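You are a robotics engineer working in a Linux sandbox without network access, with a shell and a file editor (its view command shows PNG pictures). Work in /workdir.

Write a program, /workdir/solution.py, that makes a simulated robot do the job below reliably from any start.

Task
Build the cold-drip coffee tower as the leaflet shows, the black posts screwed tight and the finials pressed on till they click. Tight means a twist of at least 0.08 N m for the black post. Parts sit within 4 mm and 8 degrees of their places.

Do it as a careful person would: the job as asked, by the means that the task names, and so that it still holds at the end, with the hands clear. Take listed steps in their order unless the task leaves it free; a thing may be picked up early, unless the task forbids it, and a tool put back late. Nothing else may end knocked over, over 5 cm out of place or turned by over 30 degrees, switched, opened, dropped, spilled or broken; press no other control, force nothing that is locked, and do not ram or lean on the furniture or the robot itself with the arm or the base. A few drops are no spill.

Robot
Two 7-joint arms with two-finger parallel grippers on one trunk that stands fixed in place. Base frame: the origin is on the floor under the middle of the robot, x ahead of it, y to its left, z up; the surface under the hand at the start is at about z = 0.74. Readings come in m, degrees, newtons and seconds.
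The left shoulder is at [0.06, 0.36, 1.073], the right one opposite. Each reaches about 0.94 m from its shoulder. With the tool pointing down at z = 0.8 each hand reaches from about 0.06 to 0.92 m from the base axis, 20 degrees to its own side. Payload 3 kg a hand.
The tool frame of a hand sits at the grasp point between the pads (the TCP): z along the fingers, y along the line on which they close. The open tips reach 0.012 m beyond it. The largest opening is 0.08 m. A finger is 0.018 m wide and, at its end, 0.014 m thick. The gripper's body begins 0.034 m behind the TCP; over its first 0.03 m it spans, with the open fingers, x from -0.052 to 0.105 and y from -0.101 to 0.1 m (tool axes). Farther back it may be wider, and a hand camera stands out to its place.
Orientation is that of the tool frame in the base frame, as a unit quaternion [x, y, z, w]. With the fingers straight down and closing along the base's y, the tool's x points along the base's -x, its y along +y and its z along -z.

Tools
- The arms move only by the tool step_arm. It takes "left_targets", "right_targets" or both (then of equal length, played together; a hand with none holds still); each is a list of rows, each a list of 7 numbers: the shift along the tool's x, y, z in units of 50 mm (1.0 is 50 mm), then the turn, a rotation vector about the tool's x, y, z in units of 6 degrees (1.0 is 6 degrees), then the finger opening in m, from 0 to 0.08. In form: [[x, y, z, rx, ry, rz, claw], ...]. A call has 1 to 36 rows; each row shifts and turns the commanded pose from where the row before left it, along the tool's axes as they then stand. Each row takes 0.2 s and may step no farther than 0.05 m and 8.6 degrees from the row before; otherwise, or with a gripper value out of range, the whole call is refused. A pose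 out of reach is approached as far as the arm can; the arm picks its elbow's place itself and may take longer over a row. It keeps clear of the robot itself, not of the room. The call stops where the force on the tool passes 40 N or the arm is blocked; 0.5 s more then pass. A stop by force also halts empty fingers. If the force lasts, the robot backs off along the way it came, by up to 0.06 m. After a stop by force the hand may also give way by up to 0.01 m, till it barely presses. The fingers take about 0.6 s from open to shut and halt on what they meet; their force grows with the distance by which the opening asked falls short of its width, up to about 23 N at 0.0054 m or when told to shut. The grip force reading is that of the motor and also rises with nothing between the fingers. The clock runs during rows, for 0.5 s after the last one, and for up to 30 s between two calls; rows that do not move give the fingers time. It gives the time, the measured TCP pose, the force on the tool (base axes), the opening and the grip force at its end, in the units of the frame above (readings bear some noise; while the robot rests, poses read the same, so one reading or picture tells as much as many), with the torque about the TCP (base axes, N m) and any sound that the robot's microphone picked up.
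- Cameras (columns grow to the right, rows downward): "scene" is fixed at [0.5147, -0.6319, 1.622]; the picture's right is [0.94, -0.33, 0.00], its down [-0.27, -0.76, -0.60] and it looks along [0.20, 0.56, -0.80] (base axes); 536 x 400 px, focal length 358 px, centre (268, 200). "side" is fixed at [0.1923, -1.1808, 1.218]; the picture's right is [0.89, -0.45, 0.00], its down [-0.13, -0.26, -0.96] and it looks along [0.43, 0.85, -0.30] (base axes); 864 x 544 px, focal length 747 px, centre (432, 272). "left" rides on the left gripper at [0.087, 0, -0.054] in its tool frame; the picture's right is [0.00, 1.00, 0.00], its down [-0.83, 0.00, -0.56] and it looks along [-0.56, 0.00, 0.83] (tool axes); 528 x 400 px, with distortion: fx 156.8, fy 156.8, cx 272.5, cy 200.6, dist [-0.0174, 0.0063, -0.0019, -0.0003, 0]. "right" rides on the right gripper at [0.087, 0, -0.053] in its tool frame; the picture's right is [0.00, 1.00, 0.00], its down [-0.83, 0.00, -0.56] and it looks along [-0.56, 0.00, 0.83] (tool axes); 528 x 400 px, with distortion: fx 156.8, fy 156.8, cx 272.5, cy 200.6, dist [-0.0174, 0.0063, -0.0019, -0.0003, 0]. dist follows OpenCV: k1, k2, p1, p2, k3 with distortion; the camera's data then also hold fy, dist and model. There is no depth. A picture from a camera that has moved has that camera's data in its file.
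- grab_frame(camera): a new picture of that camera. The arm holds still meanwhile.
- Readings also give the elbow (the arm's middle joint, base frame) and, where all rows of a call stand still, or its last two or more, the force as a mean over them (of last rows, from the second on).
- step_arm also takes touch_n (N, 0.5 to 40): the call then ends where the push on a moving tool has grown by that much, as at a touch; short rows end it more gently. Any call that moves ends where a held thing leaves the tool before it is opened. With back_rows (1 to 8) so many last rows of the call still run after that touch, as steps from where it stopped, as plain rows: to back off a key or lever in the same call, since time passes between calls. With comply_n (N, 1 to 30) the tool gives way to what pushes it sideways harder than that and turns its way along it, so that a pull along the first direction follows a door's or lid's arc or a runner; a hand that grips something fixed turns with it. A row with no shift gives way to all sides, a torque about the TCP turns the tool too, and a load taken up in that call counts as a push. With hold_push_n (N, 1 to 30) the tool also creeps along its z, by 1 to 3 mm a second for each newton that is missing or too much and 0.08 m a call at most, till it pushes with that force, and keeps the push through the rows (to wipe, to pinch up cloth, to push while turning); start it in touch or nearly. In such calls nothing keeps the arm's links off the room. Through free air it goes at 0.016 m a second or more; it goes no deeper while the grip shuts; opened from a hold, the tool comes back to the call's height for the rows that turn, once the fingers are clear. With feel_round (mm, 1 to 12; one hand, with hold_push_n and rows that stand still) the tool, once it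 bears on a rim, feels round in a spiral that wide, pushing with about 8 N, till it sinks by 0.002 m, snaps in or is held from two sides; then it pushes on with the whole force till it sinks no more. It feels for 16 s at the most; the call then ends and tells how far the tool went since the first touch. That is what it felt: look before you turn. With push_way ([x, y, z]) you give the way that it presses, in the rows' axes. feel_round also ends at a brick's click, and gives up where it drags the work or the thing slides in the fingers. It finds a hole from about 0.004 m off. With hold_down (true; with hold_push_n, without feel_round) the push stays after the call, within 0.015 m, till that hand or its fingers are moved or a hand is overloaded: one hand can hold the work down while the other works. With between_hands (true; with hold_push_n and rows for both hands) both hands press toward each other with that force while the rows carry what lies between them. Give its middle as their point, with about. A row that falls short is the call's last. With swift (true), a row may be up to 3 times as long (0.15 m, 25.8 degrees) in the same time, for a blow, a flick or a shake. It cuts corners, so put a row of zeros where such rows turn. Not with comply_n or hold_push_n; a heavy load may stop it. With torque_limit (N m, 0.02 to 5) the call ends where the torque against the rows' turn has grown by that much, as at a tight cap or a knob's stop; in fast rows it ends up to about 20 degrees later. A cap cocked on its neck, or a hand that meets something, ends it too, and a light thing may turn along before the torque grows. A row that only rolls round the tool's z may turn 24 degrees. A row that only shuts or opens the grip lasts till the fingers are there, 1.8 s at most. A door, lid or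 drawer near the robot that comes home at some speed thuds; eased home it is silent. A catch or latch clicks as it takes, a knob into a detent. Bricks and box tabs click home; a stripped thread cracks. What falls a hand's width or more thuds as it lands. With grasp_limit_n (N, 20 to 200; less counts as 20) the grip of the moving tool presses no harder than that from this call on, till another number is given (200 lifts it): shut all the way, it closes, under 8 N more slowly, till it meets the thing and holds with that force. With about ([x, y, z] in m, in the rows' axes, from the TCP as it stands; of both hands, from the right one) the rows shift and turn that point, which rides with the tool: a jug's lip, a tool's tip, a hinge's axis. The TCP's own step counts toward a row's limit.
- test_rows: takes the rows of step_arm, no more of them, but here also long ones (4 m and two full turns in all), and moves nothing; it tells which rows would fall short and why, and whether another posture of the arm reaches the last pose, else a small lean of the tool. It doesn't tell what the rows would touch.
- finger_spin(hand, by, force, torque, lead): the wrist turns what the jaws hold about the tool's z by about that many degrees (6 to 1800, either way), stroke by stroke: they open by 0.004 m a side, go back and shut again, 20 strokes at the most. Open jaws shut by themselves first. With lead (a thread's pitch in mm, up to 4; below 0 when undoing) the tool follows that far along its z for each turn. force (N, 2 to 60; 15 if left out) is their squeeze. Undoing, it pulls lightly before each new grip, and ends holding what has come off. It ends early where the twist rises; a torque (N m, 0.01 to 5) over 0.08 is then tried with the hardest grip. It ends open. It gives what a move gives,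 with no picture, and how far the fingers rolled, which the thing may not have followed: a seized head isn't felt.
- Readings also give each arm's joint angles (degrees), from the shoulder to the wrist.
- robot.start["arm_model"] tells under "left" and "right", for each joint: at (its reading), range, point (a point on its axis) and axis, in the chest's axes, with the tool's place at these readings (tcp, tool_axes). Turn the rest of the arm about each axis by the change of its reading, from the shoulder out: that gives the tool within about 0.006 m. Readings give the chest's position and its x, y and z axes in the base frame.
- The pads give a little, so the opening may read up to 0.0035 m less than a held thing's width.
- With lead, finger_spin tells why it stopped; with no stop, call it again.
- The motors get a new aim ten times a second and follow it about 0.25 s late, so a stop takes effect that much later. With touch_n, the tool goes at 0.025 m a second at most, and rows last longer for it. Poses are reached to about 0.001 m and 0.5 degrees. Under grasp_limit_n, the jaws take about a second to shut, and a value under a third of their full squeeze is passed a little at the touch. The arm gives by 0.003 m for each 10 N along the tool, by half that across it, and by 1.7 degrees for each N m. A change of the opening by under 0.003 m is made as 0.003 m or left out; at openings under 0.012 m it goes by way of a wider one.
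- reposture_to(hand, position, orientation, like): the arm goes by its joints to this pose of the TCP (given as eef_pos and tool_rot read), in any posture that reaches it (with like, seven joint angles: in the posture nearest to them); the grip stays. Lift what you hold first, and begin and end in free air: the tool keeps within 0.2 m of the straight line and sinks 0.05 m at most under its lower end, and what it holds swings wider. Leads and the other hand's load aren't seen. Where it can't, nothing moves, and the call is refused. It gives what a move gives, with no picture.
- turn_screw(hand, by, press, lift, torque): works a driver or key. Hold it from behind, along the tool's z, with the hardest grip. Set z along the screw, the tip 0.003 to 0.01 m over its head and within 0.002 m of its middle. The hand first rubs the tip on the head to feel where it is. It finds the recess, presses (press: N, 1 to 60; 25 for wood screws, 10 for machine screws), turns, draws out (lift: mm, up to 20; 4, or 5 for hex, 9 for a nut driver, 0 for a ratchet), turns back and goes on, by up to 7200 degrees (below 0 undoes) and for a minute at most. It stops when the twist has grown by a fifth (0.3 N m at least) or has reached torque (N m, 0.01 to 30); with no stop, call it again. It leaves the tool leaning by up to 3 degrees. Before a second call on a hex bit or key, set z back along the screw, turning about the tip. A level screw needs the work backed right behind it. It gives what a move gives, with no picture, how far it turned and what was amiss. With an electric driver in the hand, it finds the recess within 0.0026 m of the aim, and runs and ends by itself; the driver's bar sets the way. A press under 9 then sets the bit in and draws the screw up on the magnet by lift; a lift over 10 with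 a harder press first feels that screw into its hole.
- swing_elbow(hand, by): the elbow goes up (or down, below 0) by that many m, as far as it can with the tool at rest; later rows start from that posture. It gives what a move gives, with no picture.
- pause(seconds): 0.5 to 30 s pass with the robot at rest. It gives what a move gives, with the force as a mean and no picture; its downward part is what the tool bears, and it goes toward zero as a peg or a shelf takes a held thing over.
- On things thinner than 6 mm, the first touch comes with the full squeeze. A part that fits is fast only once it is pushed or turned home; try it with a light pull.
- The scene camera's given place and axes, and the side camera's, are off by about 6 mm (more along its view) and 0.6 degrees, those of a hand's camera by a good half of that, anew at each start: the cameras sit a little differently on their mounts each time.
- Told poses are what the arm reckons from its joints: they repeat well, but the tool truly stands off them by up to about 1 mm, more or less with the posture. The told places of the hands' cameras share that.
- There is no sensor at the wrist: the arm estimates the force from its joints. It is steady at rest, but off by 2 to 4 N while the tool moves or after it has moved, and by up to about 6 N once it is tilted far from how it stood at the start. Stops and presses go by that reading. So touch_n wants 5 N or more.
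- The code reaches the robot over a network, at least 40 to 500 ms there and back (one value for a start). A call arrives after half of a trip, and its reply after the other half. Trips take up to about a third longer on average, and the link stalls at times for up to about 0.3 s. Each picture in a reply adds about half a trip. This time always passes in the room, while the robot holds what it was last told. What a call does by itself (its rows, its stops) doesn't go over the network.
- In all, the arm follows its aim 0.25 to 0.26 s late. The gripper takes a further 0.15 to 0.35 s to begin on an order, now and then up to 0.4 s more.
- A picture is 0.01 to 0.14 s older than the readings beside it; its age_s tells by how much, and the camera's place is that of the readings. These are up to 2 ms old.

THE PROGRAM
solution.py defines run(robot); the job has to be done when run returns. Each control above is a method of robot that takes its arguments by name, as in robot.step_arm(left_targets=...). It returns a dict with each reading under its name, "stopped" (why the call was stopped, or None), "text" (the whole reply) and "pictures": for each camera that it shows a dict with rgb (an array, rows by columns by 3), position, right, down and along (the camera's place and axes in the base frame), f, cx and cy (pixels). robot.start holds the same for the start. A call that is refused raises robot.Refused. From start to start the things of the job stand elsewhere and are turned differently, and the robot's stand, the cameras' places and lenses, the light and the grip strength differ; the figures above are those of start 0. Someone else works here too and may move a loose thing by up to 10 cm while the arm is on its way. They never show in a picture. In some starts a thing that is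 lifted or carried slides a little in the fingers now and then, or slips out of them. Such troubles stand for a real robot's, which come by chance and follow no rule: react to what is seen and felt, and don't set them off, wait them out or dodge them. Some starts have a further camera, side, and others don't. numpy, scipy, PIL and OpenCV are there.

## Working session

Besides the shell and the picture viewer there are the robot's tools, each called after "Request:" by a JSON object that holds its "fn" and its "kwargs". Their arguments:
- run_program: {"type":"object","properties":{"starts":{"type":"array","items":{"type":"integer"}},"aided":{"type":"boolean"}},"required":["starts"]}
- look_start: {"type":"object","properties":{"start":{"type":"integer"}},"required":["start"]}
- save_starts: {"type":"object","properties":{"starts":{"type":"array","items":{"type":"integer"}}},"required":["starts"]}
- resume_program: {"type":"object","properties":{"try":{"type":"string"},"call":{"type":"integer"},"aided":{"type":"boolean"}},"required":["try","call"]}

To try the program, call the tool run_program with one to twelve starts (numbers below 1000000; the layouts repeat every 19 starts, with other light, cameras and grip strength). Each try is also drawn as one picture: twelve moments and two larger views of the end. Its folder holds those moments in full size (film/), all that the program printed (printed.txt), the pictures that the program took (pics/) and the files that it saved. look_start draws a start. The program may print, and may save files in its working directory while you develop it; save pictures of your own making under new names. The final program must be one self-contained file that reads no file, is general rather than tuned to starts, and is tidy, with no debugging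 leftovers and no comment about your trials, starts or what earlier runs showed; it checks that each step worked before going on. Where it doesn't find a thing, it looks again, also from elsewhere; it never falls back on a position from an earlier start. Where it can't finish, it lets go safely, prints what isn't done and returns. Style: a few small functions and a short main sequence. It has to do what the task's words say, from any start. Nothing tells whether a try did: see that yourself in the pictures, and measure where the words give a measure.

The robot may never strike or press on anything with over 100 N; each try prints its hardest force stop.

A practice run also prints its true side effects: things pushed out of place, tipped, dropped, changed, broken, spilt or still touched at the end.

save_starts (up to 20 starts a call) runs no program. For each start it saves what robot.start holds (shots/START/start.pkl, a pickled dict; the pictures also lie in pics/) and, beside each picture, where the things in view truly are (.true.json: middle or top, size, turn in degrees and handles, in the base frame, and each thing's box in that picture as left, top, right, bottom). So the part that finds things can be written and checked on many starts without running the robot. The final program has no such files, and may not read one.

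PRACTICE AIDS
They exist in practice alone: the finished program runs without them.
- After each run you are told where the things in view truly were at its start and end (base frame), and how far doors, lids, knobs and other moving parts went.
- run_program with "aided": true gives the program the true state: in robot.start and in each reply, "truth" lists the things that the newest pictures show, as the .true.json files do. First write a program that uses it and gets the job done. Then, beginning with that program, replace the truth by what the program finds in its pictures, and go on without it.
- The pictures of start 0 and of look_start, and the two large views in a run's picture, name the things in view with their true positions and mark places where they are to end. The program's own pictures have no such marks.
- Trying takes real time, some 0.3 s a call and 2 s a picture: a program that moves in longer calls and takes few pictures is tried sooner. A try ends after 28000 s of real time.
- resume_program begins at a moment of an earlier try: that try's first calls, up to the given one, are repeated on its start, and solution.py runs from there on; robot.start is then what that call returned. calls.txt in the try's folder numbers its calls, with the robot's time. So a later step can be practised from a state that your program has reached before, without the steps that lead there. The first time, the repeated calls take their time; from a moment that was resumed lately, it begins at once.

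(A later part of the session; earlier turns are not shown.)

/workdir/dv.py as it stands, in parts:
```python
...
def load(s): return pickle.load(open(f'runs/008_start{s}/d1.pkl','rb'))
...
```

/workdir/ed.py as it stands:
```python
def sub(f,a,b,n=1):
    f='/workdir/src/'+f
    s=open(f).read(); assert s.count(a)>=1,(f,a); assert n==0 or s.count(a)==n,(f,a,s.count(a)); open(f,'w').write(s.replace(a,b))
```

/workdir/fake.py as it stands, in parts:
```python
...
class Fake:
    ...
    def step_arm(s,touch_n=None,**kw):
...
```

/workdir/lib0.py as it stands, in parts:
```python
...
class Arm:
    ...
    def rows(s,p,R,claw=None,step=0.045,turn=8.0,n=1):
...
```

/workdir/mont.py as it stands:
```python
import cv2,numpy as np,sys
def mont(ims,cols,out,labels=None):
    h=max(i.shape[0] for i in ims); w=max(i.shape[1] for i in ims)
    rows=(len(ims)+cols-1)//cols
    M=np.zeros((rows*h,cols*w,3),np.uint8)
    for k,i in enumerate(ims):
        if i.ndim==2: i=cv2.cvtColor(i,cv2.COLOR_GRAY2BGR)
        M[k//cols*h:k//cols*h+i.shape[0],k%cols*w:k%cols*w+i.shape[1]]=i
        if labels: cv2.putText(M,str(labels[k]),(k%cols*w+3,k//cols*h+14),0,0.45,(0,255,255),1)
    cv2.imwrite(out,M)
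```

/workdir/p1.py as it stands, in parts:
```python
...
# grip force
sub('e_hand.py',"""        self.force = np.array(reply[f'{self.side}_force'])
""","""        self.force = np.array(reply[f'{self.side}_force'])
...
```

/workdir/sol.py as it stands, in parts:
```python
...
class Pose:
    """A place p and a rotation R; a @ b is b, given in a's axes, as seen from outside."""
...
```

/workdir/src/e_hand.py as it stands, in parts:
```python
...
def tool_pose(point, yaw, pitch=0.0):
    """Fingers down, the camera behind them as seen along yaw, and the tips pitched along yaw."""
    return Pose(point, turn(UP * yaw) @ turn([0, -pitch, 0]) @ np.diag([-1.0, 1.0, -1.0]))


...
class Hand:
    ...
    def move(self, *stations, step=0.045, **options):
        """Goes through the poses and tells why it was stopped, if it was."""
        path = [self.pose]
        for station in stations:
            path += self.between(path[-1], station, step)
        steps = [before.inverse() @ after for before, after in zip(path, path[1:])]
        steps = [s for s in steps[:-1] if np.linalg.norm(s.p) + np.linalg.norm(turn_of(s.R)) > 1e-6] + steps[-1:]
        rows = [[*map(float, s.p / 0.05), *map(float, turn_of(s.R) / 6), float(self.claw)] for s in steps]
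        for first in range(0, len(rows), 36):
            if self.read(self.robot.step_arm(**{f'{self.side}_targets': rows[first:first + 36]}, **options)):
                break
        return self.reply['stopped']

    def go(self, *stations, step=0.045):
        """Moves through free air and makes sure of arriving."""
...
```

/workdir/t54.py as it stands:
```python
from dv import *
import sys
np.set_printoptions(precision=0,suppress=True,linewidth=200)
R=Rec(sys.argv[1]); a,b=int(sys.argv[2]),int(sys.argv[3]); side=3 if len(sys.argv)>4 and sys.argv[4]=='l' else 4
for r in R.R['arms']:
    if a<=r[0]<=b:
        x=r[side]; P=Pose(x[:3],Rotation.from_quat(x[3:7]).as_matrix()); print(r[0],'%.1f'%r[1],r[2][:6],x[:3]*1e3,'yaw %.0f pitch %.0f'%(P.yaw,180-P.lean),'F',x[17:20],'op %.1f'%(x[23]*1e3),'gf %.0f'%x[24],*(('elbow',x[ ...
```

```bash
cd /workdir; python t70.py | grep -E '^60|^   '; cat sm.py; python sm.py 021 | cut -c1-200 | head -130
```

```text
605 [ 688. -235.  812.] F [ 1. -7.  0.] T [62. 11. 24.]
   488 [679. -87. 892.] 0.0 -9 [678. -92.  15. 970.]
   490 [671. -92. 891.] 0.0 -8 [678. -92.  15. 970.]
   486 [688. -82. 892.] 0.0 -0 [678. -92.  15. 970.]
   487 [ 689. -103.  875.] 0.0 1 [678. -92.  15. 970.]
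   489 [ 681. -108.  875.] 0.0 1 [678. -92.  15. 970.]
606 [ 690. -234.  800.] F [ 0. -8. 11.] T [214.  15.  17.]
   490 [673. -94. 886.] 0.0 -10 [678. -92.  15. 970.]
   488 [682. -89. 886.] 0.0 -10 [678. -92.  15. 970.]
   492 [664. -99. 885.] 0.0 -0 [678. -92.  15. 970.]
   486 [691. -85. 887.] 0.0 0 [678. -92.  15. 970.]
   489 [ 683. -109.  868.] 0.0 3 [678. -92.  15. 874.]
609 [ 689. -213.  909.] F [-0. -6.  4.] T [119.  16.  43.]
   446 [681. -99. 932.] 0.0 -7 [678. -92.  15. 970.]
   484 [696. -54. 989.] 0.0 -6 [ 682.  -28.   36. 1027.]
   486 [687. -59. 988.] 0.0 -5 [ 682.  -28.   36. 1027.]
   491 [672. -90. 971.] 0.0 -3 [678. -92.  10. 986.]
   445 [690. -94. 933.] 0.0 -2 [678. -92.  15. 970.]
import sys,re,glob,numpy as np
def nums(s): return np.array([float(x) for x in re.findall(r'-?\d+\.?\d*(?:e[-+]?\d+)?',s)])
for d in sorted(glob.glob(f'runs/{sys.argv[1]}*')):
    L=open(d+'/log.txt').read().split('\n'); out=[]; n=0
    for l in L:
        m=re.search(r'err \[(.*?)\]',l); e=nums(m.group(1)) if m else None
        if l.startswith('      ') and '[' in l:
            n+=1
            if e is not None and np.hypot(*e[:2])>3: out.append('SURVEY %s %s'%(l.split('[')[0].strip(),e[:2]))
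        m=re.match(r'#(\d+) \d+s (take|held|tower|check|found) (.*?) pic (\d+) sup (\S+) moved \[(.*?)\] \[(.*?)\]',l)
        if m:
            mv=nums(m.group(6)); rot=nums(m.group(7))
            if float(m.group(5))<0.55 or (e is not None and np.linalg.norm(e)>2.9) or (m.group(2)=='held' and (np.linalg.norm(mv)>3 or np.abs(rot).max()>2)):
                out.append('%s %s p%s s%s mv%s%s e%s'%(m.group(2),m.group(3),m.group(4),m.group(5),mv,rot if np.abs(rot).max()>1.5 else '',e))
        m=re.match(r'#(\d+) \d+s down (.*?) f .* height (\S+)',l)
        if m and abs(float(m.group(3))-{'black post':4,'finial':1}.get(m.group(2),0))>1.9: out.append('down %s %s'%(m.group(2),m.group(3)))
        if l and not l.startswith((' ','#','=','wall','Trace','During')): out.append('!! '+l[:90])
    print(d[5:],n,'|',' | '.join(out).replace('  ',' ').replace('[ ','['))
021_start188 19 | SURVEY black post [-3.1 1.3] | tower base p59 s0.54 mv[-0.6 -0.3 0. ] e[-0.3 -0.1 0. ] | tower base p60 s0.52 mv[0.3 1.3 0. ] e[0. 1.3 0. ] | !! peak MB 453
021_start189 19 | SURVEY filter [3.7 -1.8] | take shelf p39 s0.14 mv[15.2 15.2 0. ] e[-7.3 -5.  0. ] | !! Trying again: the shelf is not where it was. | !! peak MB 450
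021_start190 19 | take finial p58 s0.02 mv[10.7 3.1 0. ] eNone | !! Trying again: the finial is not where it was. | !! peak MB 459
021_start191 19 | down cup 12.4 | down cup 11.0 | tower base p65 s0.51 mv[-0.3 0.1 0. ] e[-0.4 0.1 -0. ] | check needle p83 s0.49 mv[0.1 0.1 0.1] e[0. -0.2 0.1] | !! peak MB 435
021_start192 19 | take filter p43 s0.51 mv[-1.  1.2 0. ] e[0. 1.3 0. ] | take sprinkler p45 s0.52 mv[2.2 -1.4 0. ] e[0.2 -0.4 0. ] | !! peak MB 458
021_start193 19 | SURVEY brass post [-1.3 -2.9] | tower base p66 s0.54 mv[-0.2 -0.5 0. ] e[0.3 -0.9 -0. ] | !! peak MB 454
021_start194 19 | !! Trying again: the carafe has slipped in the fingers. | !! Trying again: the sprinkler has not come between the fingers. | !! Trying again: the brass post has slipped in the finger
021_start195 19 | take cup p38 s0.06 mv[-3.2 7.1 0. ] eNone | !! Trying again: the cup is not where it was. | take sprinkler p49 s0.45 mv[-1.3 1.  0. ] e[-1.1 -0.6 0. ] | tower base p65 s0.52 mv[-1.3 
021_start196 19 | take sprinkler p20 s0.54 mv[-0.2 -0.1 0. ] e[0.2 0.3 0. ] | !! Trying again: the black post has slipped in the fingers. | down cup 11.2 | down cup 11.6 | take sprinkler p55 s0.53 mv[
021_start197 19 | down cup 11.1 | down cup 12.2 | take sprinkler p45 s0.52 mv[1.9 0.5 0. ] e[0.2 0.9 0. ] | !! Trying again: the sprinkler has slipped in the fingers. | !! Trying again: the brass post
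021_start198 19 | take needle p72 s0.54 mv[-0.5 0.6 0. ] e[-0.5 1.5 0. ] | !! peak MB 456
021_start199 19 | held cup p36 s0.74 mv[-0.1 -0.3 -0. ] e[-2.8 -1.1 -0.3] | down cup 11.3 | down cup 12.6 | check needle p74 s0.49 mv[0.2 -0.1 0.2] e[-0.5 0.  0.2] | !! peak MB 460
```

```bash
cd /workdir; for s in 194 197; do echo "== $s"; grep -v '^   #' runs/021_start$s/log.txt | grep -E -B2 -A3 'Trying' | grep -v 'tower base' | cut -c1-165; done
```

```text
== 194
===== #108 534s plan carafe cost 0.76 right take [ 798.3 -204.4  830. ] yaw 10 pitch 0 put [692.2  -5.5 850. ] yaw 3 pitch 0
#111 543s take carafe pic 32 sup 0.64 moved [ 0.4 -0.6  0. ] [0. 0. 0.] err [-0.3 -0.1  0. ] tilt 0
Trying again: the carafe has slipped in the fingers.
#125 564s guess carafe pic 35 sup 0.76 moved [0. 0. 0.] [0. 0. 0.] err [0.6 0.3 0.6] tilt 0
#129 597s found carafe pic 37 sup 0.75 moved [-0.1 -0.2 -1.2] [-0.1  0.  -0. ] err [ 0.5  0.1 -0.6] tilt 0
===== #129 597s plan carafe cost 0.84 right take [ 750.5 -112.9  830. ] yaw -60 pitch 0 put [692.2  -5.5 850. ] yaw 3 pitch 0
--
===== #190 709s plan sprinkler cost 0.58 right take [ 467.3 -414.7  759. ] yaw -10 pitch 7 put [694.4  -5.6 933. ] yaw 33 pitch 7
#192 713s take sprinkler pic 49 sup 0.77 moved [-0.6 -0.5  0. ] [0. 0. 0.] err [-0.3 -0.1  0. ] tilt 0
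Trying again: the sprinkler has not come between the fingers.
#204 731s guess sprinkler pic 52 sup 0.60 moved [0. 0. 0.] [0. 0. 0.] err [ 0.5 -0.3 -0.4] tilt 0
#210 771s found sprinkler pic 54 sup 0.65 moved [-0.  -0.3 -0.2] [2.9 2.7 0. ] err [ 0.4 -0.6 -0.6] tilt 0
===== #210 771s plan sprinkler cost 0.39 right take [ 506.4 -383.6  759. ] yaw -0 pitch 0 put [694.4  -5.6 933. ] yaw 33 pitch 0
--
===== #239 825s plan brass post cost 0.13 left take [618.2 332.  832. ] yaw 30 pitch 0 put [659.1  47.4 954. ] yaw -28 pitch 0
#241 829s take brass post pic 61 sup 0.72 moved [0.7 1.2 0. ] [0. 0. 0.] err [-0.  -0.7  0. ] tilt 0
Trying again: the brass post has slipped in the fingers.
#255 850s guess brass post pic 64 sup 0.72 moved [0. 0. 0.] [0. 0. 0.] err [-0.  -0.7 -0.3] tilt 0
#259 859s found brass post pic 66 sup 0.76 moved [-0.5 -0.2 -0. ] [-0.1  0.1 -0. ] err [-0.5 -0.9 -0.3] tilt 0
===== #259 859s plan brass post cost 0.12 left take [617.5 332.1 832. ] yaw 30 pitch 0 put [659.1  47.4 954. ] yaw -28 pitch 0
--
===== #273 883s plan brass post cost 0.13 left take [670.8 360.6 832. ] yaw -50 pitch 0 put [663.5 -63.  954. ] yaw 43 pitch 0
#276 887s take brass post pic 70 sup 0.86 moved [ 0.3 -0.   0. ] [0. 0. 0.] err [-1.  -1.4  0. ] tilt 0
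Trying again: the brass post has slipped in the fingers.
#290 912s guess brass post pic 73 sup 0.76 moved [0. 0. 0.] [0. 0. 0.] miderr [-0.8 -1.3  0.9] lean 90 true 90
#294 923s found brass post pic 75 sup 0.73 moved [-0.7  0.6 -0.4] [ 0.3 -0.7  0. ] miderr [-1.3 -0.7  1.1] lean 90 true 90
===== #294 923s plan brass post cost inf None
===== #294 923s aside brass post cost 1.54 left take [741.6 150.3 756.4] yaw 62 pitch 42 put [671.9 203.2 810. ] yaw -78 pitch 48
#296 932s take brass post pic 76 sup 0.90 moved [1.5 1.  0. ] [ 0.1 -0.  -0. ] miderr [0.3 0.3 0.2] lean 90 true 90
Trying again: the left arm does not get to [0.7 0.2 0.8].
#313 972s guess brass post pic 79 sup 0.78 moved [0. 0. 0.] [0. 0. 0.] miderr [-1.3 -1.4  0.9] lean 89 true 90
#317 982s found brass post pic 81 sup 0.79 moved [0.  0.7 0.1] [ 0.   0.3 -0. ] miderr [-1.2 -0.7  0.8] lean 89 true 90
===== #317 982s plan brass post cost inf None
== 197
===== #181 676s plan sprinkler cost 2.25 right take [ 876.3 -331.6  759. ] yaw -170 pitch 14 put [674.7 -31.5 933. ] yaw 27 pitch 14
#183 682s take sprinkler pic 45 sup 0.52 moved [1.9 0.5 0. ] [0. 0. 0.] err [0.2 0.9 0. ] tilt 0
Trying again: the sprinkler has slipped in the fingers.
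#198 707s guess sprinkler pic 48 sup 0.54 moved [0. 0. 0.] [0. 0. 0.] err [ 0.6  0.5 -1.5] tilt 0
#202 737s found sprinkler pic 50 sup 0.56 moved [ 0.6 -0.5  1. ] [-1.3  1.5 -0. ] err [ 1.2  0.  -0.5] tilt 0
===== #202 737s plan sprinkler cost 1.85 right take [ 869.2 -315.   759. ] yaw -160 pitch 7 put [674.7 -31.5 933. ] yaw 27 pitch 7
--
===== #233 798s plan brass post cost 0.11 left take [718.3 339.9 832. ] yaw 20 pitch 0 put [645.5  26.1 954. ] yaw -33 pitch 0
#235 803s take brass post pic 57 sup 0.73 moved [-0.3  0.3  0. ] [0. 0. 0.] err [-1.   0.2  0. ] tilt 0
Trying again: the brass post has slipped in the fingers.
#249 826s guess brass post pic 60 sup 0.68 moved [0. 0. 0.] [0. 0. 0.] err [-0.6  1.1 -0.3] tilt 0
#255 850s found brass post pic 62 sup 0.74 moved [ 1.3 -0.7 -0.2] [-0.6 -0.3  0. ] err [ 0.7  0.4 -0.6] tilt 0
===== #255 850s plan brass post cost 0.11 left take [718.7 340.4 832. ] yaw 20 pitch 0 put [645.5  26.1 954. ] yaw -33 pitch 0
--
===== #322 980s plan finial cost 0.01 right take [ 628.3 -564.8  756. ] yaw 0 pitch 0 put [644.8  24.6 987. ] yaw 28 pitch 0
#324 985s take finial pic 75 sup 0.90 moved [ 2.  -1.5  0. ] [0. 0. 0.] 
Trying again: the finial has slipped in the fingers.
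#338 1012s guess finial pic 78 sup 0.74 moved [0. 0. 0.] [0. 0. 0.] miderr [-25.5 -46.4  -0.2] lean 179 true 0
#342 1022s found finial pic 80 sup 0.85 moved [  1.7   0.6 -17.2] [  -0.  -179.9   -0.6] 
===== #342 1022s plan finial cost 0.01 right take [ 576.1 -355.8  756. ] yaw 20 pitch 0 put [644.8  24.6 987. ] yaw 28 pitch 0
--
#387 1098s check finial pic 91 sup 0.28 moved [-2.8 -0.3  0. ] [ 0.  0. -0.] 
Trying again: the finial is not in its place.
#393 1108s guess finial pic 94 sup 0.60 moved [0. 0. 0.] [0. 0. 0.] lean 88
#399 1128s found finial pic 96 sup 0.71 moved [-0.1 -0.4 -0.3] [ 0.7  1.4 -0. ] lean 90
===== #399 1128s plan finial cost 4.06 right take [ 599.7 -308.   756. ] yaw 140 pitch 7 put [644.3  25.5 987. ] yaw 38 pitch 7
--
#438 1216s held finial pic 103 sup 0.71 moved [-1.5  0.1 -1.8] [-0. -0. -0.] lean 24
#440 1220s down finial f [ 1.4 -0.5  1.1] open 18.7 height -0.8
Trying again: the finial has to be looked at anew.
#451 1243s guess finial pic 106 sup 0.71 moved [0. 0. 0.] [0. 0. 0.] 
#455 1255s found finial pic 108 sup 0.82 moved [ 0.4  0.4 -1.4] [-0.8 -0.5 -0. ] 
===== #455 1255s plan finial cost 0.01 right take [574.4 131.9 756. ] yaw 70 pitch 0 put [640.1 -85.6 987. ] yaw 27 pitch 0
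--
===== #504 1350s plan needle cost 0.00 right take [ 657.4 -312.   872.5] yaw 0 pitch 0 put [ 675.4  -31.1 1075.5] yaw 28 pitch 0
#506 1354s take needle pic 118 sup 0.65 moved [ 0.7 -1.4  0. ] [0. 0. 0.] err [-0.9 -0.3  0. ] tilt 1
Trying again: the needle has slipped in the fingers.
#519 1375s guess needle pic 121 sup 0.53 moved [0. 0. 0.] [0. 0. 0.] err [-2.5  2.9  0.8] tilt 3
#523 1388s found needle pic 123 sup 0.56 moved [ 2.3 -2.7  2.1] [-0.7 -0.6  0. ] err [-0.2  0.2  2.9] tilt 3
===== #523 1388s plan needle cost 0.00 right take [ 658.5 -310.1  872.5] yaw -0 pitch 0 put [ 675.4  -31.1 1075.5] yaw 28 pitch 0
```

```bash
cd /workdir; sed -n '/^#296/,/^#345/p' runs/021_start194/log.txt | cut -c1-200; python t54.py 021_start194 296 308 l e | cut -c1-170; echo; sed -n '/^#342/,/^#455/p' runs/021_start197/log.txt | grep -v 'tower base' | grep -v '^   #' | cut -c1-150
```

```text
#296 932s take brass post pic 76 sup 0.90 moved [1.5 1.  0. ] [ 0.1 -0.  -0. ] miderr [0.3 0.3 0.2] lean 90 true 90
   #301 946s step_arm stopped in row 27 (left hand): the arm was blocked (forearm on something outside); the commanded pose is now the measured one {'the left forearm leant on something, up to 42 N': 
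Trying again: the left arm does not get to [0.7 0.2 0.8].
   #305 960s step_arm T {}
#313 972s guess brass post pic 79 sup 0.78 moved [0. 0. 0.] [0. 0. 0.] miderr [-1.3 -1.4  0.9] lean 89 true 90
#317 982s found brass post pic 81 sup 0.79 moved [0.  0.7 0.1] [ 0.   0.3 -0. ] miderr [-1.2 -0.7  0.8] lean 89 true 90
===== #317 982s plan brass post cost inf None
===== #317 982s aside brass post cost 1.55 left take [740.7 150.3 756.4] yaw 62 pitch 42 put [673.8 203.  810.1] yaw -98 pitch 47
#319 992s take brass post pic 82 sup 0.87 moved [1.1 0.9 0. ] [ 0.1 -0.  -0. ] miderr [0.  0.1 0.5] lean 89 true 90
#325 1006s held brass post pic 83 sup 0.84 moved [-0.   1.3 -0.5] [0.1 0.7 0. ] err [-0.3  1.5 -0.6] tilt 1
   #327 1010s step_arm T {}
#327 1010s down brass post f [ 0.1 -0.7 -1.8] open 14.9 height -0.2
===== #329 1012s plan brass post cost 0.08 left take [672.8 194.8 820. ] yaw -18 pitch 0 put [663.5 -63.  954. ] yaw 43 pitch 0
#332 1022s take brass post pic 84 sup 0.95 moved [ 0.6 -1.6  0. ] [0. 0. 0.] err [-0.6 -0.8  0. ] tilt 0
#338 1035s held brass post pic 85 sup 0.89 moved [-0.  -0.1 -0.3] [-0.   0.1  0. ] err [-0.7 -0.7 -0.7] tilt 0
#338 1035s tower base pic 85 sup 0.69 moved [ 0.  -0.1  0. ] [0.  0.  0.4] err [-0.  -1.2 -0. ] tilt 0 yaw -0.0
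   #340 1040s step_arm T {}
#340 1040s down brass post f [0.3 0.4 1.4] open 15.1 height -0.2
#344 1044s tower base pic 86 sup 0.69 moved [-0.2 -0.1  0. ] [ 0.   0.  -0.2] err [-0.2 -1.3 -0. ] tilt 0 yaw -0.2
#344 1044s check brass post pic 86 sup 0.82 moved [0.1 0.4 0. ] [0. 0. 0.] err [-0.3 -0.9  0. ] tilt 0
===== #344 1044s plan shelf cost 0.04 left take [507.   38.6 753.5] yaw 16 pitch 0 put [707.6  22.5 973.5] yaw -27 pitch 0
#346 1047s take shelf pic 87 sup 0.77 moved [0.6 0.4 0. ] [ 0.  0. -0.] err [-1.  -0.5  0. ] tilt 0 yaw 0.2
#352 1058s held shelf pic 88 sup 0.73 moved [ 0.2  0.1 -0.2] [-0.2 -0.3  0.2] err [-0.8 -1.5  0.1] tilt 0 yaw -0.7
#352 1058s tower base pic 88 sup 0.74 moved [0.  0.2 0. ] [ 0.   0.  -0.3] err [-0.1 -1.1 -0. ] tilt 0 yaw -0.5
   #354 1063s step_arm T {}
#354 1063s down shelf f [0.1 0.8 0.9] open 15.5 height -0.2
#358 1066s tower base pic 89 sup 0.70 moved [ 0.4 -0.2  0. ] [ 0.  0. -0.] err [ 0.2 -1.3 -0. ] tilt 0 yaw -0.5
#358 1066s check shelf pic 89 sup 0.68 moved [ 0.4 -0.   0.4] [0. 0. 0.] err [-0.6 -0.5  0.4] tilt 0 yaw -0.5
===== #358 1066s plan finial cost 0.13 right take [ 739.1 -470.1  756. ] yaw -10 pitch 0 put [757.2  -3.5 987. ] yaw 22 pitch 0
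#361 1075s take finial pic 90 sup 0.66 moved [1.  0.2 0. ] [0. 0. 0.] 
#368 1091s held finial pic 91 sup 0.98 moved [0.1 0.1 0.8] [-0. -0.  0.] 
#368 1091s tower base pic 91 sup 0.54 moved [1.3 0.8 0. ] [0.  0.  0.1] err [ 1.6 -0.4 -0. ] tilt 0 yaw -0.5
   #370 1095s step_arm T {}
#370 1095s down finial f [ 0.5  2.9 -1.1] open 18.9 height 1.4
#374 1098s tower base pic 92 sup 0.57 moved [ 0.  -0.1 -0. ] [0. 0. 0.] err [ 1.6 -0.5 -0. ] tilt 0 yaw -0.5
#374 1098s check finial pic 92 sup 0.89 moved [1.1 0.5 0.5] [0. 0. 0.] 
   #378 1107s step_arm T {'heard': 'snap'}
#378 1107s pressed snap f [-0.2  0.7  1. ] open 0.0 height 0.3
===== #379 1108s plan finial cost 0.47 right take [ 494.8 -275.9  756. ] yaw 10 pitch 0 put [660.1  48.4 987. ] yaw 33 pitch 0
#381 1113s take finial pic 93 sup 0.70 moved [ 0.9 -0.4  0. ] [0. 0. 0.] err [ 0.7 -0.3  0. ] tilt 0
#387 1126s held finial pic 94 sup 0.96 moved [-0.  -0.  -0.2] [-0.  0.  0.] err [1.4 0.1 0.3] tilt 1
#387 1126s tower base pic 94 sup 0.73 moved [-0.5  0.   0. ] [0.  0.  0.1] err [ 1.1 -0.5 -0. ] tilt 0 yaw -0.3
   #389 1129s step_arm T {}
#389 1129s down finial f [-0.7  0.7 -1. ] open 18.4 height 0.4
#393 1133s tower base pic 95 sup 0.72 moved [-0.   0.1  0. ] [ 0.  0. -0.] err [ 1.1 -0.4 -0. ] tilt 0 yaw -0.3
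#393 1133s check finial pic 95 sup 0.84 moved [0.7 0.6 0.3] [0. 0. 0.] err [ 1.3  0.1 -0.7] tilt 0
   #397 1142s step_arm T {'heard': 'snap'}
#397 1142s pressed snap f [-0.7 -0.5  0.4] open 0.0 height 0.4
===== #398 1143s plan finial cost 48.70 right take [ 562.2 -274.6  756. ] yaw -160 pitch 7 put [664.7 -62.2 987. ] yaw 23 pitch 7
===== #398 1143s aside finial cost 3.40 left take [ 562.2 -274.6  756.3] yaw -170 pitch 28 put [ 502.2 -174.6  756.3] yaw -150 pitch 28
#402 1161s take finial pic 96 sup 0.60 moved [-2.6  0.5  0. ] [0. 0. 0.] 
#408 1170s held finial pic 97 sup 0.86 moved [-0.2  0.2  0.1] [0. 0. 0.] 
   #410 1174s step_arm T {}
#410 1174s down finial f [1.  0.1 0.5] open 18.5 height 0.1
===== #412 1175s plan finial cost 0.29 right take [ 502.9 -174.5  756. ] yaw -10 pitch 0 put [664.7 -62.2 987. ] yaw 23 pitch 0
#416 1187s take finial pic 98 sup 0.72 moved [ 3.3 -0.1  0. ] [ 0.  0. -0.] 
#422 1198s held finial pic 99 sup 0.88 moved [-0.  -0.  -0.1] [ 0.  0. -0.] 
#422 1198s tower base pic 99 sup 0.77 moved [ 0.  -0.2  0. ] [0.  0.  0.2] err [ 1.1 -0.6 -0. ] tilt 0 yaw -0.1
   #424 1202s step_arm T {}
#424 1202s down finial f [ 0.6  0.  -1.6] open 18.2 height 0.8
#428 1206s tower base pic 100 sup 0.76 moved [0.  0.2 0. ] [0.  0.  0.1] err [ 1.1 -0.4 -0. ] tilt 0 yaw -0.0
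#428 1206s check finial pic 100 sup 0.92 moved [0.9 0.2 0.3] [0. 0. 0.] 
   #432 1215s step_arm T {'heard': 'snap'}
#432 1215s pressed snap f [ 0.1  0.3 -1.4] open 0.0 height 0.3
===== #433 1216s plan flask cost 0.01 right take [ 604.1 -199.3  834. ] yaw -10 pitch 0 put [ 694.1   -5.4 1050. ] yaw 33 pitch 0
#435 1218s take flask pic 101 sup 0.70 moved [-0.9 -0.8  0. ] [0. 0. 0.] err [ 0.1 -0.1  0. ] tilt 0
#441 1232s held flask pic 102 sup 0.74 moved [ 1.   0.6 -1.3] [-0.1 -0.4 -0. ] err [ 0.9 -0.3 -0.1] tilt 0
#441 1232s tower base pic 102 sup 0.72 moved [0.2 0.1 0. ] [ 0.   0.  -0.4] err [ 1.3 -0.3 -0. ] tilt 0 yaw -0.4
#443 1236s down flask f [-3.   0.9  3.8] open 50.0 height -0.9
#447 1240s tower base pic 103 sup 0.62 moved [-0.4 -0.4  0. ] [0. 0. 0.] err [ 0.9 -0.6 -0. ] tilt 0 yaw -0.4
#447 1240s check flask pic 103 sup 0.81 moved [ 0.1  0.2 -0.9] [0. 0. 0.] err [ 1.  -0.4 -0.9] tilt 0
===== #447 1240s plan lid cost 0.02 right take [ 623.7 -398.4  759. ] yaw 30 pitch 0 put [ 693.9   -5.6 1065. ] yaw 33 pitch 0
#449 1245s take lid pic 104 sup 0.78 moved [0.5 0.4 0. ] [0. 0. 0.] err [1.1 0.  0. ] tilt 0
#455 1261s held lid pic 105 sup 0.94 moved [ 0.2  0.1 -0.5] [-0.4  0.6  0. ] err [ 1.1 -0.3  0.1] tilt 0
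#455 1261s tower base pic 105 sup 0.63 moved [0.1 0.  0. ] [ 0.   0.  -0.1] err [ 1.  -0.6 -0. ] tilt 0 yaw -0.5
#457 1265s down lid f [-0.9  0.7  5.2] open 54.7 height -0.3
#461 1268s tower base pic 106 sup 0.69 moved [-0.1  0.1  0. ] [0.  0.  0.1] err [ 0.9 -0.6 -0. ] tilt 0 yaw -0.4
#461 1268s check lid pic 106 sup 0.92 moved [ 0.4  0.4 -0.9] [0. 0. 0.] err [ 1.3 -0.1 -0.9] tilt 0
===== #461 1268s plan needle cost 0.70 right take [ 666.3 -309.   872.5] yaw 0 pitch 7 put [ 693.9   -5.6 1075.5] yaw 123 pitch 7
#463 1272s take needle pic 107 sup 0.68 moved [ 0.5 -0.2  0. ] [0. 0. 0.] err [-0.3 -1.2  0. ] tilt 1
#469 1287s held needle pic 108 sup 0.77 moved [ 0.4 -0.7  0.7] [ 0.1  0.3 -0. ] err [ 0.7 -0.9  0.1] tilt 1
#469 1287s tower base pic 108 sup 0.67 moved [-0.5 -0.6  0. ] [0.  0.  0.3] err [ 0.4 -1.1 -0. ] tilt 0 yaw -0.1
   #472 1299s step_arm T {}
#472 1299s down needle f [ 0.6  0.1 -2.6] open 16.9 height 1.1
#476 1302s tower base pic 109 sup 0.72 moved [0.3 0.5 0. ] [ 0.   0.  -0.1] err [ 0.7 -0.6 -0. ] tilt 0 yaw -0.3
#476 1302s check needle pic 109 sup 0.82 moved [ 0.2 -0.2 -0.1] [ 0.  0. -0.] err [-0.1  0.2 -0.1] tilt 1
wall 2022 sim 1310 calls 480
peak MB 457
297 933.7 step_a [743. 152. 775.] yaw 62 pitch 42 F [0. 0. 0.] op 33.1 gf 0 elbow [ 378.  322. 1135.] j [ 6. 64.  3. 63. 38. 74. 52.]
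298 935.3 step_a [743. 152. 757.] yaw 62 pitch 42 F [ 1.  1. -1.] op 33.1 gf 0 elbow [ 380.  322. 1123.] j [ 6. 66.  3. 62. 38. 72. 51.]
299 936.6 step_a [743. 151. 756.] yaw 63 pitch 42 F [ 0. -0. -0.] op 14.8 gf 44 elbow [ 381.  322. 1123.] j [ 6. 67.  3. 62. 39. 72. 51.]
300 939.5 step_a [743. 152. 786.] yaw 63 pitch 42 F [-1.  1. -2.] op 14.8 gf 44 elbow [ 376.  319. 1145.] j [ 7. 63.  1. 65. 40. 74. 51.]
301 946.2 step_a [677. 185. 875.] yaw -72 pitch 43 F [-1. -1. -2.] op 14.8 gf 44 elbow [ 298.  486. 1258.] j [-43.  46.  56. 120.  15.  15. -88.]
302 947.1 step_a [677. 185. 875.] yaw -72 pitch 43 F [-1. -1. -2.] op 14.8 gf 44 elbow [ 298.  486. 1258.] j [-43.  46.  56. 121.  15.  15. -88.]
303 950.6 step_a [677. 185. 905.] yaw -72 pitch 43 F [-1. -1. -2.] op 14.8 gf 44 elbow [ 285.  483. 1275.] j [-45.  43.  59. 121.  16.  17. -86.]
304 956.7 step_a [743. 150. 787.] yaw 63 pitch 42 F [-2.  1. -1.] op 14.6 gf 44 elbow [ 376.  316. 1144.] j [ 8. 63. -1. 65. 42. 75. 51.]
305 959.5 step_a [744. 150. 756.] yaw 63 pitch 42 F [-1. -1.  2.] op 14.6 gf 44 elbow [ 380.  316. 1121.] j [ 8. 67. -0. 61. 42. 74. 50.]
306 960.8 step_a [743. 150. 756.] yaw 63 pitch 42 F [-1. -0.  1.] op 27.5 gf 0 elbow [ 380.  316. 1122.] j [ 8. 67. -0. 62. 42. 74. 50.]
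307 961.8 step_a [743. 150. 792.] yaw 63 pitch 42 F [-1. -0. -1.] op 27.5 gf 0 elbow [ 375.  317. 1148.] j [ 8. 62. -0. 65. 42. 75. 51.]
308 964.9 step_a [745. 150. 959.] yaw 33 pitch 0 F [ 0. -0. -0.] op 79.6 gf 0 elbow [ 294.  261. 1278.] j [ 27.  37. -13.  83.   9.  62.  46.]

#342 1022s found finial pic 80 sup 0.85 moved [  1.7   0.6 -17.2] [  -0.  -179.9   -0.6] 
===== #342 1022s plan finial cost 0.01 right take [ 576.1 -355.8  756. ] yaw 20 pitch 0 put [644.8  24.6 987. ] yaw 28 pitch 0
#344 1026s take finial pic 81 sup 0.70 moved [3.4 1.7 0. ] [0. 0. 0.] 
#350 1040s held finial pic 82 sup 0.68 moved [ 0.  -0.1 -0.1] [-0. -0. -0.] 
#352 1044s down finial f [-0.2 -1.1  1.1] open 18.1 height 9.2
#354 1046s held finial pic 83 sup 0.66 moved [-0.1  0.  -0.6] [-0.  0.  0.] 
#356 1049s down finial f [ 1.  -1.   0.7] open 18.1 height 8.5
#358 1051s held finial pic 84 sup 0.66 moved [0.  0.  0.4] [ 0. -0.  0.] 
#360 1055s down finial f [ 0.4 -0.9  0.4] open 18.1 height 9.0
#362 1057s held finial pic 85 sup 0.68 moved [ 0.1 -0.1 -0.3] [-0. -0. -0.] 
#364 1060s down finial f [0.5 0.3 0. ] open 18.1 height 8.7
#366 1062s held finial pic 86 sup 0.70 moved [0. 0. 0.] [ 0. -0. -0.] 
#368 1066s down finial f [ 0.8 -0.9  1.2] open 18.1 height 8.7
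#370 1068s held finial pic 87 sup 0.67 moved [0.  0.  0.6] [ 0. -0. -0.] 
#372 1071s down finial f [-0.5 -0.7  1.5] open 18.1 height 9.3
#374 1073s held finial pic 88 sup 0.69 moved [-0.  -0.  -0.7] [-0.  0.  0.] 
#376 1078s down finial f [ 0.7 -0.8  1.8] open 18.1 height -0.5
#380 1082s check finial pic 89 sup 0.23 moved [1.6 1.5 0.4] [0. 0. 0.] 
#387 1098s check finial pic 91 sup 0.28 moved [-2.8 -0.3  0. ] [ 0.  0. -0.] 
Trying again: the finial is not in its place.
#393 1108s guess finial pic 94 sup 0.60 moved [0. 0. 0.] [0. 0. 0.] lean 88
#399 1128s found finial pic 96 sup 0.71 moved [-0.1 -0.4 -0.3] [ 0.7  1.4 -0. ] lean 90
===== #399 1128s plan finial cost 4.06 right take [ 599.7 -308.   756. ] yaw 140 pitch 7 put [644.3  25.5 987. ] yaw 38 pitch 7
#401 1132s take finial pic 97 sup 0.77 moved [ 0.8 -1.8  0. ] [0. 0. 0.] err [0.4 0.1 0. ] tilt 0
#407 1146s held finial pic 98 sup 0.99 moved [ 0.2 -0.1  0.8] [ 0.  0. -0.] err [0.5 0.1 0.8] tilt 0
#409 1151s down finial f [ 0.1 -1.7  1.9] open 18.3 height 1.4
#413 1154s check finial pic 99 sup 0.79 moved [0.4 0.4 0. ] [ 0.  0. -0.] err [ 0.5  0.5 -1. ] tilt 0
#417 1163s pressed snap f [-1.1 -1.3  2.4] open 0.0 height 0.4
===== #418 1164s plan finial cost inf None
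===== #418 1164s aside finial cost 0.18 right take [471.8 -75.5 753.5] yaw -8 pitch 0 put [590.4 135.  753.4] yaw 150 pitch 0
#420 1172s take finial pic 100 sup 0.76 moved [ 0.3 -0.3  0. ] [ 1. -0. -0.] lean 90
#426 1187s held finial pic 101 sup 0.76 moved [-0.3  0.7 -0.5] [-0.  0. -0.] lean 90
#428 1191s down finial f [-0.3 -1.3  7.5] open 18.5 height -0.3
===== #430 1194s plan finial cost inf None
===== #430 1194s aside finial cost 2.01 right take [591.4 134.8 755.8] yaw 150 pitch 49 put [574.3 132.3 756.6] yaw 0 pitch 17
#432 1200s take finial pic 102 sup 0.54 moved [-0.1  0.6  0. ] [0.2 0.  0. ] lean 90
#438 1216s held finial pic 103 sup 0.71 moved [-1.5  0.1 -1.8] [-0. -0. -0.] lean 24
#440 1220s down finial f [ 1.4 -0.5  1.1] open 18.7 height -0.8
Trying again: the finial has to be looked at anew.
#451 1243s guess finial pic 106 sup 0.71 moved [0. 0. 0.] [0. 0. 0.] 
#455 1255s found finial pic 108 sup 0.82 moved [ 0.4  0.4 -1.4] [-0.8 -0.5 -0. ] 
```

```bash
cd /workdir; grep -l 'leant' runs/01[5-9]*/log.txt runs/02*/log.txt; grep -h 'leant' runs/01[5-9]*/log.txt runs/02*/log.txt | cut -c1-330; cat > t77.py <<'E'
from dv import *
import glob
np.set_printoptions(precision=0,suppress=True,linewidth=200)
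for p in sorted(glob.glob('runs/0[12]*/rec.pkl')):
    run=p.split('/')[1]
    if int(run[:3])<15: continue
    A=pickle.load(open(p,'rb'))['arms']; last=None
    for r in A:
        x=r[3]; P=Pose(x[:3],Rotation.from_quat(x[3:7]).as_matrix())
        key=(round(P.yaw/20),round(P.lean/10))
        if (P.lean<150 or x[8]>0.44) and key!=last and (x[8]>0.40 or P.R[1,2]<-0.3): print(run[:3],run[9:],r[0],x[:3]*1e3,'yaw %.0f'%P.yaw,'z',P.R[:,2]*100,'elbow y %.0f'%(x[8]*1e3),x[10:17])
        last=key
E
python t77.py | tail -50
```

```text
runs/017_start1003/log.txt
runs/021_start194/log.txt
   #68 204s step_arm stopped in row 14 (left hand): the arm was blocked (forearm on something outside); the commanded pose is now the measured one {'the left forearm leant on something, up to 42 N': ''}
   #95 322s step_arm stopped in row 20 (left hand): the arm was blocked (forearm on something outside); the commanded pose is now the measured one {'the left forearm leant on something, up to 11 N': ''}
   #301 946s step_arm stopped in row 27 (left hand): the arm was blocked (forearm on something outside); the commanded pose is now the measured one {'the left forearm leant on something, up to 42 N': ''}
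019 178 185 [501. 352. 792.] yaw 90 z [  1. -67. -75.] elbow y 390 [ -8.  23.  -2. 137.  62.  49.  26.]
019 178 187 [502. 350. 775.] yaw 89 z [ -1. -67. -74.] elbow y 392 [ -8.  26.  -2. 136.  63.  49.  24.]
019 178 217 [433. 352. 791.] yaw 91 z [  1. -67. -75.] elbow y 387 [ -7.  17.  -4. 148.  66.  47.  20.]
019 178 240 [432. 383. 789.] yaw 91 z [  1. -58. -82.] elbow y 392 [-10.  16.  -2. 149.  61.  41.  22.]
019 178 242 [432. 382. 773.] yaw 92 z [  2. -57. -82.] elbow y 394 [-10.  19.  -2. 148.  64.  40.  21.]
019 178 261 [433. 352. 790.] yaw 91 z [  1. -67. -74.] elbow y 388 [ -8.  17.  -3. 148.  66.  47.  19.]
019 178 282 [433. 382. 790.] yaw 91 z [  1. -57. -82.] elbow y 391 [ -9.  16.  -3. 149.  61.  41.  23.]
019 178 304 [433. 382. 790.] yaw 91 z [  1. -57. -82.] elbow y 394 [-12.  16.  -0. 149.  60.  40.  24.]
019 178 306 [432. 382. 773.] yaw 91 z [  2. -58. -82.] elbow y 398 [-12.  19.   0. 148.  63.  39.  20.]
019 178 307 [432. 383. 755.] yaw 92 z [  2. -57. -82.] elbow y 401 [-12.  22.   1. 147.  66.  38.  18.]
019 178 326 [433. 352. 789.] yaw 91 z [  1. -66. -75.] elbow y 388 [ -8.  17.  -3. 148.  66.  47.  19.]
019 178 359 [494. 323. 792.] yaw 90 z [ -0. -67. -74.] elbow y 389 [-10.  22.   4. 139.  64.  46.  27.]
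021 194 295 [741. 151. 791.] yaw 63 z [-31. -59. -74.] elbow y 322 [ 6. 62.  3. 66. 39. 73. 52.]
021 194 301 [677. 185. 875.] yaw -72 z [ 22. -65. -73.] elbow y 486 [-43.  46.  56. 120.  15.  15. -88.]
021 194 304 [743. 150. 787.] yaw 63 z [-31. -60. -74.] elbow y 316 [ 8. 63. -1. 65. 42. 75. 51.]
021 194 318 [740. 150. 792.] yaw 62 z [-31. -60. -74.] elbow y 317 [ 8. 61.  0. 66. 41. 74. 51.]
021 194 324 [672. 190. 850.] yaw -98 z [-10. -73. -68.] elbow y 467 [ -35.   48.   45.  106.   22.   44. -113.]
```

```bash
cd /workdir; python - <<'E'
from ed import sub
sub('e_hand.py',"""        for first in range(0, len(rows), 36):
            if self.read(self.robot.step_arm(**{f'{self.side}_targets': rows[first:first + 36]}, **options)):
                break
        return self.reply['stopped']
""","""        watchful = self.side == 'left' and not options and min(pose.lean for pose in path) < 160
        batch = 5 if watchful else 36
        for first in range(0, len(rows), batch):
            if stopped := self.read(self.robot.step_arm(**{f'{self.side}_targets': rows[first:first + batch]}, **options)):
                return stopped
            if watchful and self.reply['left_elbow'][1] > 0.38 and self.joints[2] > 12:
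                self.read(self.robot.swing_elbow(hand='left', by=0.1))
""")
sub('e_hand.py','''        """Goes through the poses and tells why it was stopped, if it was."""
''','''        """Goes through the poses and tells why it was stopped, if it was. With the fingers at a slant the left
        elbow drifts toward the wall, so it is watched and swung back up."""
''')
E
sh build.sh; cat > src/xexp6.py <<'E'

def _run(robot):
    h=Hand(robot,'left')
    rd=h.read
    def read(r):
        s=rd(r); print(PX.n,'%.1f'%PX.clock,h.pose.p*1e3,'yaw %.0f lean %.0f'%(h.pose.yaw,h.pose.lean),np.array(r['left_elbow'])*1e3,np.round(h.joints),h.force,s); return s
    h.read=read
    h.go(tool_pose([.743,.152,1.0],63,0))
    h.go(tool_pose([.743,.152,.93],63,-42))
    for end in (tool_pose([.672,.203,.93],102,-48),tool_pose([.672,.203,.93],-78,48),tool_pose([.743,.152,.93],63,-42),tool_pose([.6,.25,.93],-100,45)):
        print('-> next')
        try: h.go(end,step=0.03)
        except Trouble as e: print(e)
E
cat src/xexp6.py >> solution.py
```

```text
(no output)
```

Request:
{"fn": "run_program", "kwargs": {"starts": [194]}}

```text
start 194: the program ran to its end; ended at 37 s after 22 calls; force stops 0; side effects: none; picture: runs/022_start194/film.png
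truly, at the start (base frame, m): tower base middle [0.729, -0.042, 0.756], turned -102.0 degrees; three-armed shelf middle [0.522, -0.007, 0.745], turned -164.0 degrees; three-armed shelf middle [0.739, 0.161, 0.745], turned 65.0 degrees; brass post middle [0.566, 0.305, 0.805], turned -62.0 degrees; brass post middle [0.619, 0.334, 0.805], turned -62.0 degrees; brass post middle [0.672, 0.362, 0.805], turned -62.0 degrees; small carafe middle [0.799, -0.205, 0.784], turned -167.0 degrees; grounds cup middle [0.804, -0.371, 0.77], turned -47.0 degrees; ceramic filter middle [0.504, -0.159, 0.765], turned 90.0 degrees; sprinkler plate middle [0.467, -0.415, 0.747], turned 35.0 degrees; water flask middle [0.603, -0.2, 0.788], turned 94.0 degrees; flask lid middle [0.623, -0.398, 0.748], turned 95.0 degrees; drip needle middle [0.667, -0.308, 0.813], turned -79.0 degrees; black post middle [0.542, 0.351, 0.816], turned -62.0 degrees; brass finial middle [0.495, -0.276, 0.75], turned -97.0 degrees; black post middle [0.595, 0.379, 0.816], turned -62.0 degrees
truly, at the end (base frame, m): tower base middle [0.729, -0.042, 0.756], turned -102.0 degrees; three-armed shelf middle [0.522, -0.007, 0.745], turned -164.0 degrees; three-armed shelf middle [0.739, 0.161, 0.745], turned 65.0 degrees; brass post middle [0.566, 0.305, 0.805], turned -62.0 degrees; brass post middle [0.619, 0.334, 0.805], turned -62.0 degrees; brass post middle [0.672, 0.362, 0.805], turned -62.0 degrees; small carafe middle [0.799, -0.205, 0.784], turned -167.0 degrees; grounds cup middle [0.804, -0.371, 0.77], turned -47.0 degrees; ceramic filter middle [0.504, -0.159, 0.765], turned 90.0 degrees; sprinkler plate middle [0.467, -0.415, 0.747], turned 35.0 degrees; water flask middle [0.603, -0.2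, 0.788], turned 94.0 degrees; flask lid middle [0.623, -0.398, 0.748], turned 95.0 degrees; drip needle middle [0.667, -0.308, 0.813], turned -79.0 degrees; black post middle [0.542, 0.351, 0.816], turned -62.0 degrees; brass finial middle [0.495, -0.276, 0.75], turned -97.0 degrees; black post middle [0.595, 0.379, 0.816], turned -62.0 degrees
```

```bash
cd /workdir; cut -c1-260 runs/022_start194/log.txt
```

```text
1 2.7 [ 743.4  152.  1000.2] yaw 63 lean 180 [ 293.2  289.1 1291.1] [17. 33.  0. 81. -0. 66. 80.] [ 0.7 -1.  -1.7] None
2 4.5 [743.2 152.3 947.7] yaw 63 lean 148 [ 334.9  333.9 1247. ] [ 2. 43. 10. 75. 24. 73. 64.] [-0.3 -0.7 -1.2] None
3 5.5 [743.4 151.4 930.1] yaw 63 lean 138 [ 351.9  348.9 1220. ] [-2. 49. 14. 70. 30. 78. 61.] [-1.2 -0.8 -0.3] None
-> next
4 7.2 [689.1 190.7 929.8] yaw 92 lean 134 [ 280.9  368.2 1314. ] [ -8.  28.  16. 107.  53.  52.  61.] [ 0.3 -2.2 -2.1] None
5 8.2 [672.1 203.6 929.5] yaw 102 lean 132 [ 259.   368.8 1331.9] [-10.  23.  17. 116.  63.  45.  59.] [-0.6 -2.2 -2.6] None
-> next
6 9.8 [671.2 204.4 929.4] yaw 72 lean 148 [ 280.1  356.  1313.9] [ -3.  28.  12. 103.  30.  60.  61.] [-0.7 -2.4 -1.7] None
7 11.5 [671.6 204.1 929.5] yaw 38 lean 166 [ 281.   334.  1312.2] [ 3. 28. 10. 99.  7. 62. 47.] [ 0.  -2.5 -0.6] None
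8 13.1 [671.5 203.7 929.4] yaw 5 lean 176 [ 253.9  328.8 1334.1] [  5.  22.  10. 111.  -8.  44.  25.] [ 1.4 -1.8  0.1] None
9 14.8 [671.9 203.7 929.5] yaw -28 lean 159 [ 241.  354. 1345.] [ -8.  20.  21. 124.  -5.  17. -13.] [-0.4 -2.  -0.8] None
10 16.6 [671.3 203.6 929.4] yaw -62 lean 141 [ 261.9  479.9 1300. ] [-49.  37.  61. 126.   6.  12. -67.] [-1.  -1.3 -1.6] None
11 18.8 [671.7 203.3 929.5] yaw -62 lean 141 [ 242.9  350.  1343.1] [  -5.   20.   18.  121.   62.   27. -104.] [-0.8 -1.6 -1.5] None
12 20.1 [671.6 203.9 929.8] yaw -78 lean 132 [ 260.   374.  1331.1] [ -12.   24.   19.  116.   61.   44. -120.] [-0.3 -1.7 -1.2] None
-> next
13 21.8 [686.5 192.9 929.6] yaw -49 lean 151 [ 246.1  325.  1339. ] [  7.  21.   8. 120.  42.  20. -73.] [-0.3 -1.7 -1.6] None
14 23.6 [702.  181.2 929.2] yaw -17 lean 171 [ 253.1  269.9 1319.9] [ 32.  27. -17. 108.  12.  38.  -9.] [ 0.4 -2.7 -1.7] None
15 25.2 [718.2 169.5 929.9] yaw 15 lean 169 [ 303.2  255.  1265.1] [ 29.  40. -19.  81.  18.  72.  21.] [-0.8 -0.1 -2.2] None
16 27.0 [735.1 157.6 928.9] yaw 47 lean 148 [ 346.1  285.9 1212.9] [ 19.  50. -15.  64.  36.  89.  46.] [ 0.8 -0.9 -2.3] None
17 28.3 [742.7 152.3 930. ] yaw 63 lean 138 [ 345.  298. 1219.] [ 16.  49. -14.  69.  50.  86.  54.] [-0.9 -1.  -2.7] None
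-> next
18 29.9 [716.7 171.4 929.8] yaw 33 lean 154 [ 331.   273.9 1233.8] [ 23.  46. -18.  70.  29.  87.  33.] [ 0.5 -0.1  0.6] None
19 31.6 [686.4 190.7 930.1] yaw -2 lean 172 [ 272.1  264.2 1301.9] [ 31.  31. -19.  96.  12.  62.   6.] [-0.4 -1.1 -0.2] None
20 33.3 [656.9 211.2 930.6] yaw -36 lean 170 [ 224.9  297.  1347.9] [ 28.  18. -14. 120.  14.  34. -32.] [-1.1 -1.2 -2.2] None
21 34.9 [627.9 231.7 930.1] yaw -70 lean 151 [ 211.8  336.9 1360.8] [  7.  13.   2. 127.  47.  34. -98.] [-0.3 -1.7 -1.4] None
22 36.5 [601.  250.9 930.5] yaw -100 lean 135 [ 235.9  367.2 1348.2] [  -4.   18.    3.  120.   49.   64. -132.] [-0.9 -2.1 -1.1] None
wall 35 sim 36 calls 22
peak MB 124
```

```bash
cd /workdir; cat src/a_head.py | sed -n 18,140p; grep -n "swing(" src/*.py
```

```text
from scipy.spatial.transform import Rotation

MM = 0.001
UP = np.array([0.0, 0.0, 1.0])
TABLE = 0.74


# ---------------------------------------------------------------- geometry

def turn(vector):
    """The rotation matrix of a rotation vector given in degrees."""
    return Rotation.from_rotvec(np.radians(vector)).as_matrix()


def turn_of(matrix):
    return np.degrees(Rotation.from_matrix(matrix).as_rotvec())


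def unit(vector):
    return vector / np.linalg.norm(vector)


def heading(angle):
    return np.array([math.cos(math.radians(angle)), math.sin(math.radians(angle)), 0.0])


def bearing(vector):
    return math.degrees(math.atan2(vector[1], vector[0]))


def wrap(angle, period=360.0):
    return (angle + period / 2) % period - period / 2


def gap(a, b):
    """The horizontal distance of two points."""
    return math.hypot(a[0] - b[0], a[1] - b[1])


def at_height(point, z):
    return np.array([point[0], point[1], z])


class Pose:
    """A place p and a rotation R; a @ b is b, given in a's axes, as seen from outside."""

    def __init__(self, p, R=None):
        self.p = np.array(p, float)
        self.R = np.eye(3) if R is None else np.array(R, float)

    def __matmul__(self, other):
        return Pose(self.p + self.R @ other.p, self.R @ other.R)

    def inverse(self):
        return Pose(-self.R.T @ self.p, self.R.T)

    def apply(self, points):
        return np.asarray(points) @ self.R.T + self.p

    def shifted(self, by):
        return Pose(self.p + by, self.R)

    def nudged(self, change):
        """Shifted by change[:3] and turned by change[3:], both in its own axes."""
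        return self @ Pose(change[:3], turn(change[3:]))

    @property
    def yaw(self):
        return wrap(bearing(self.R[:, 1]) - 90)

    @property
    def lean(self):
        return math.degrees(math.acos(np.clip(self.R[2, 2], -1, 1)))


def upright(p, yaw=0.0):
    return Pose(p, turn(UP * yaw))


def leaning(p, yaw, lean):
    """A pose whose z axis leans along yaw."""
    return Pose(p, turn(UP * yaw) @ turn([0, lean, 0]))


def grid(reach, step):
    """Level shifts within a square, the shortest first."""
    span = np.arange(-round(reach / step), round(reach / step) + 1) * step
    shifts = np.array([(x, y, 0.0) for x in span for y in span])
    return shifts[np.argsort(np.linalg.norm(shifts, axis=1), kind='stable')]
src/e_hand.py:101:    def swing(self, start, end):
src/e_hand.py:108:        spin, tilt = self.swing(start, end)
src/f_plan.py:201:    spin, tilt = hand.swing(start, goal)
```

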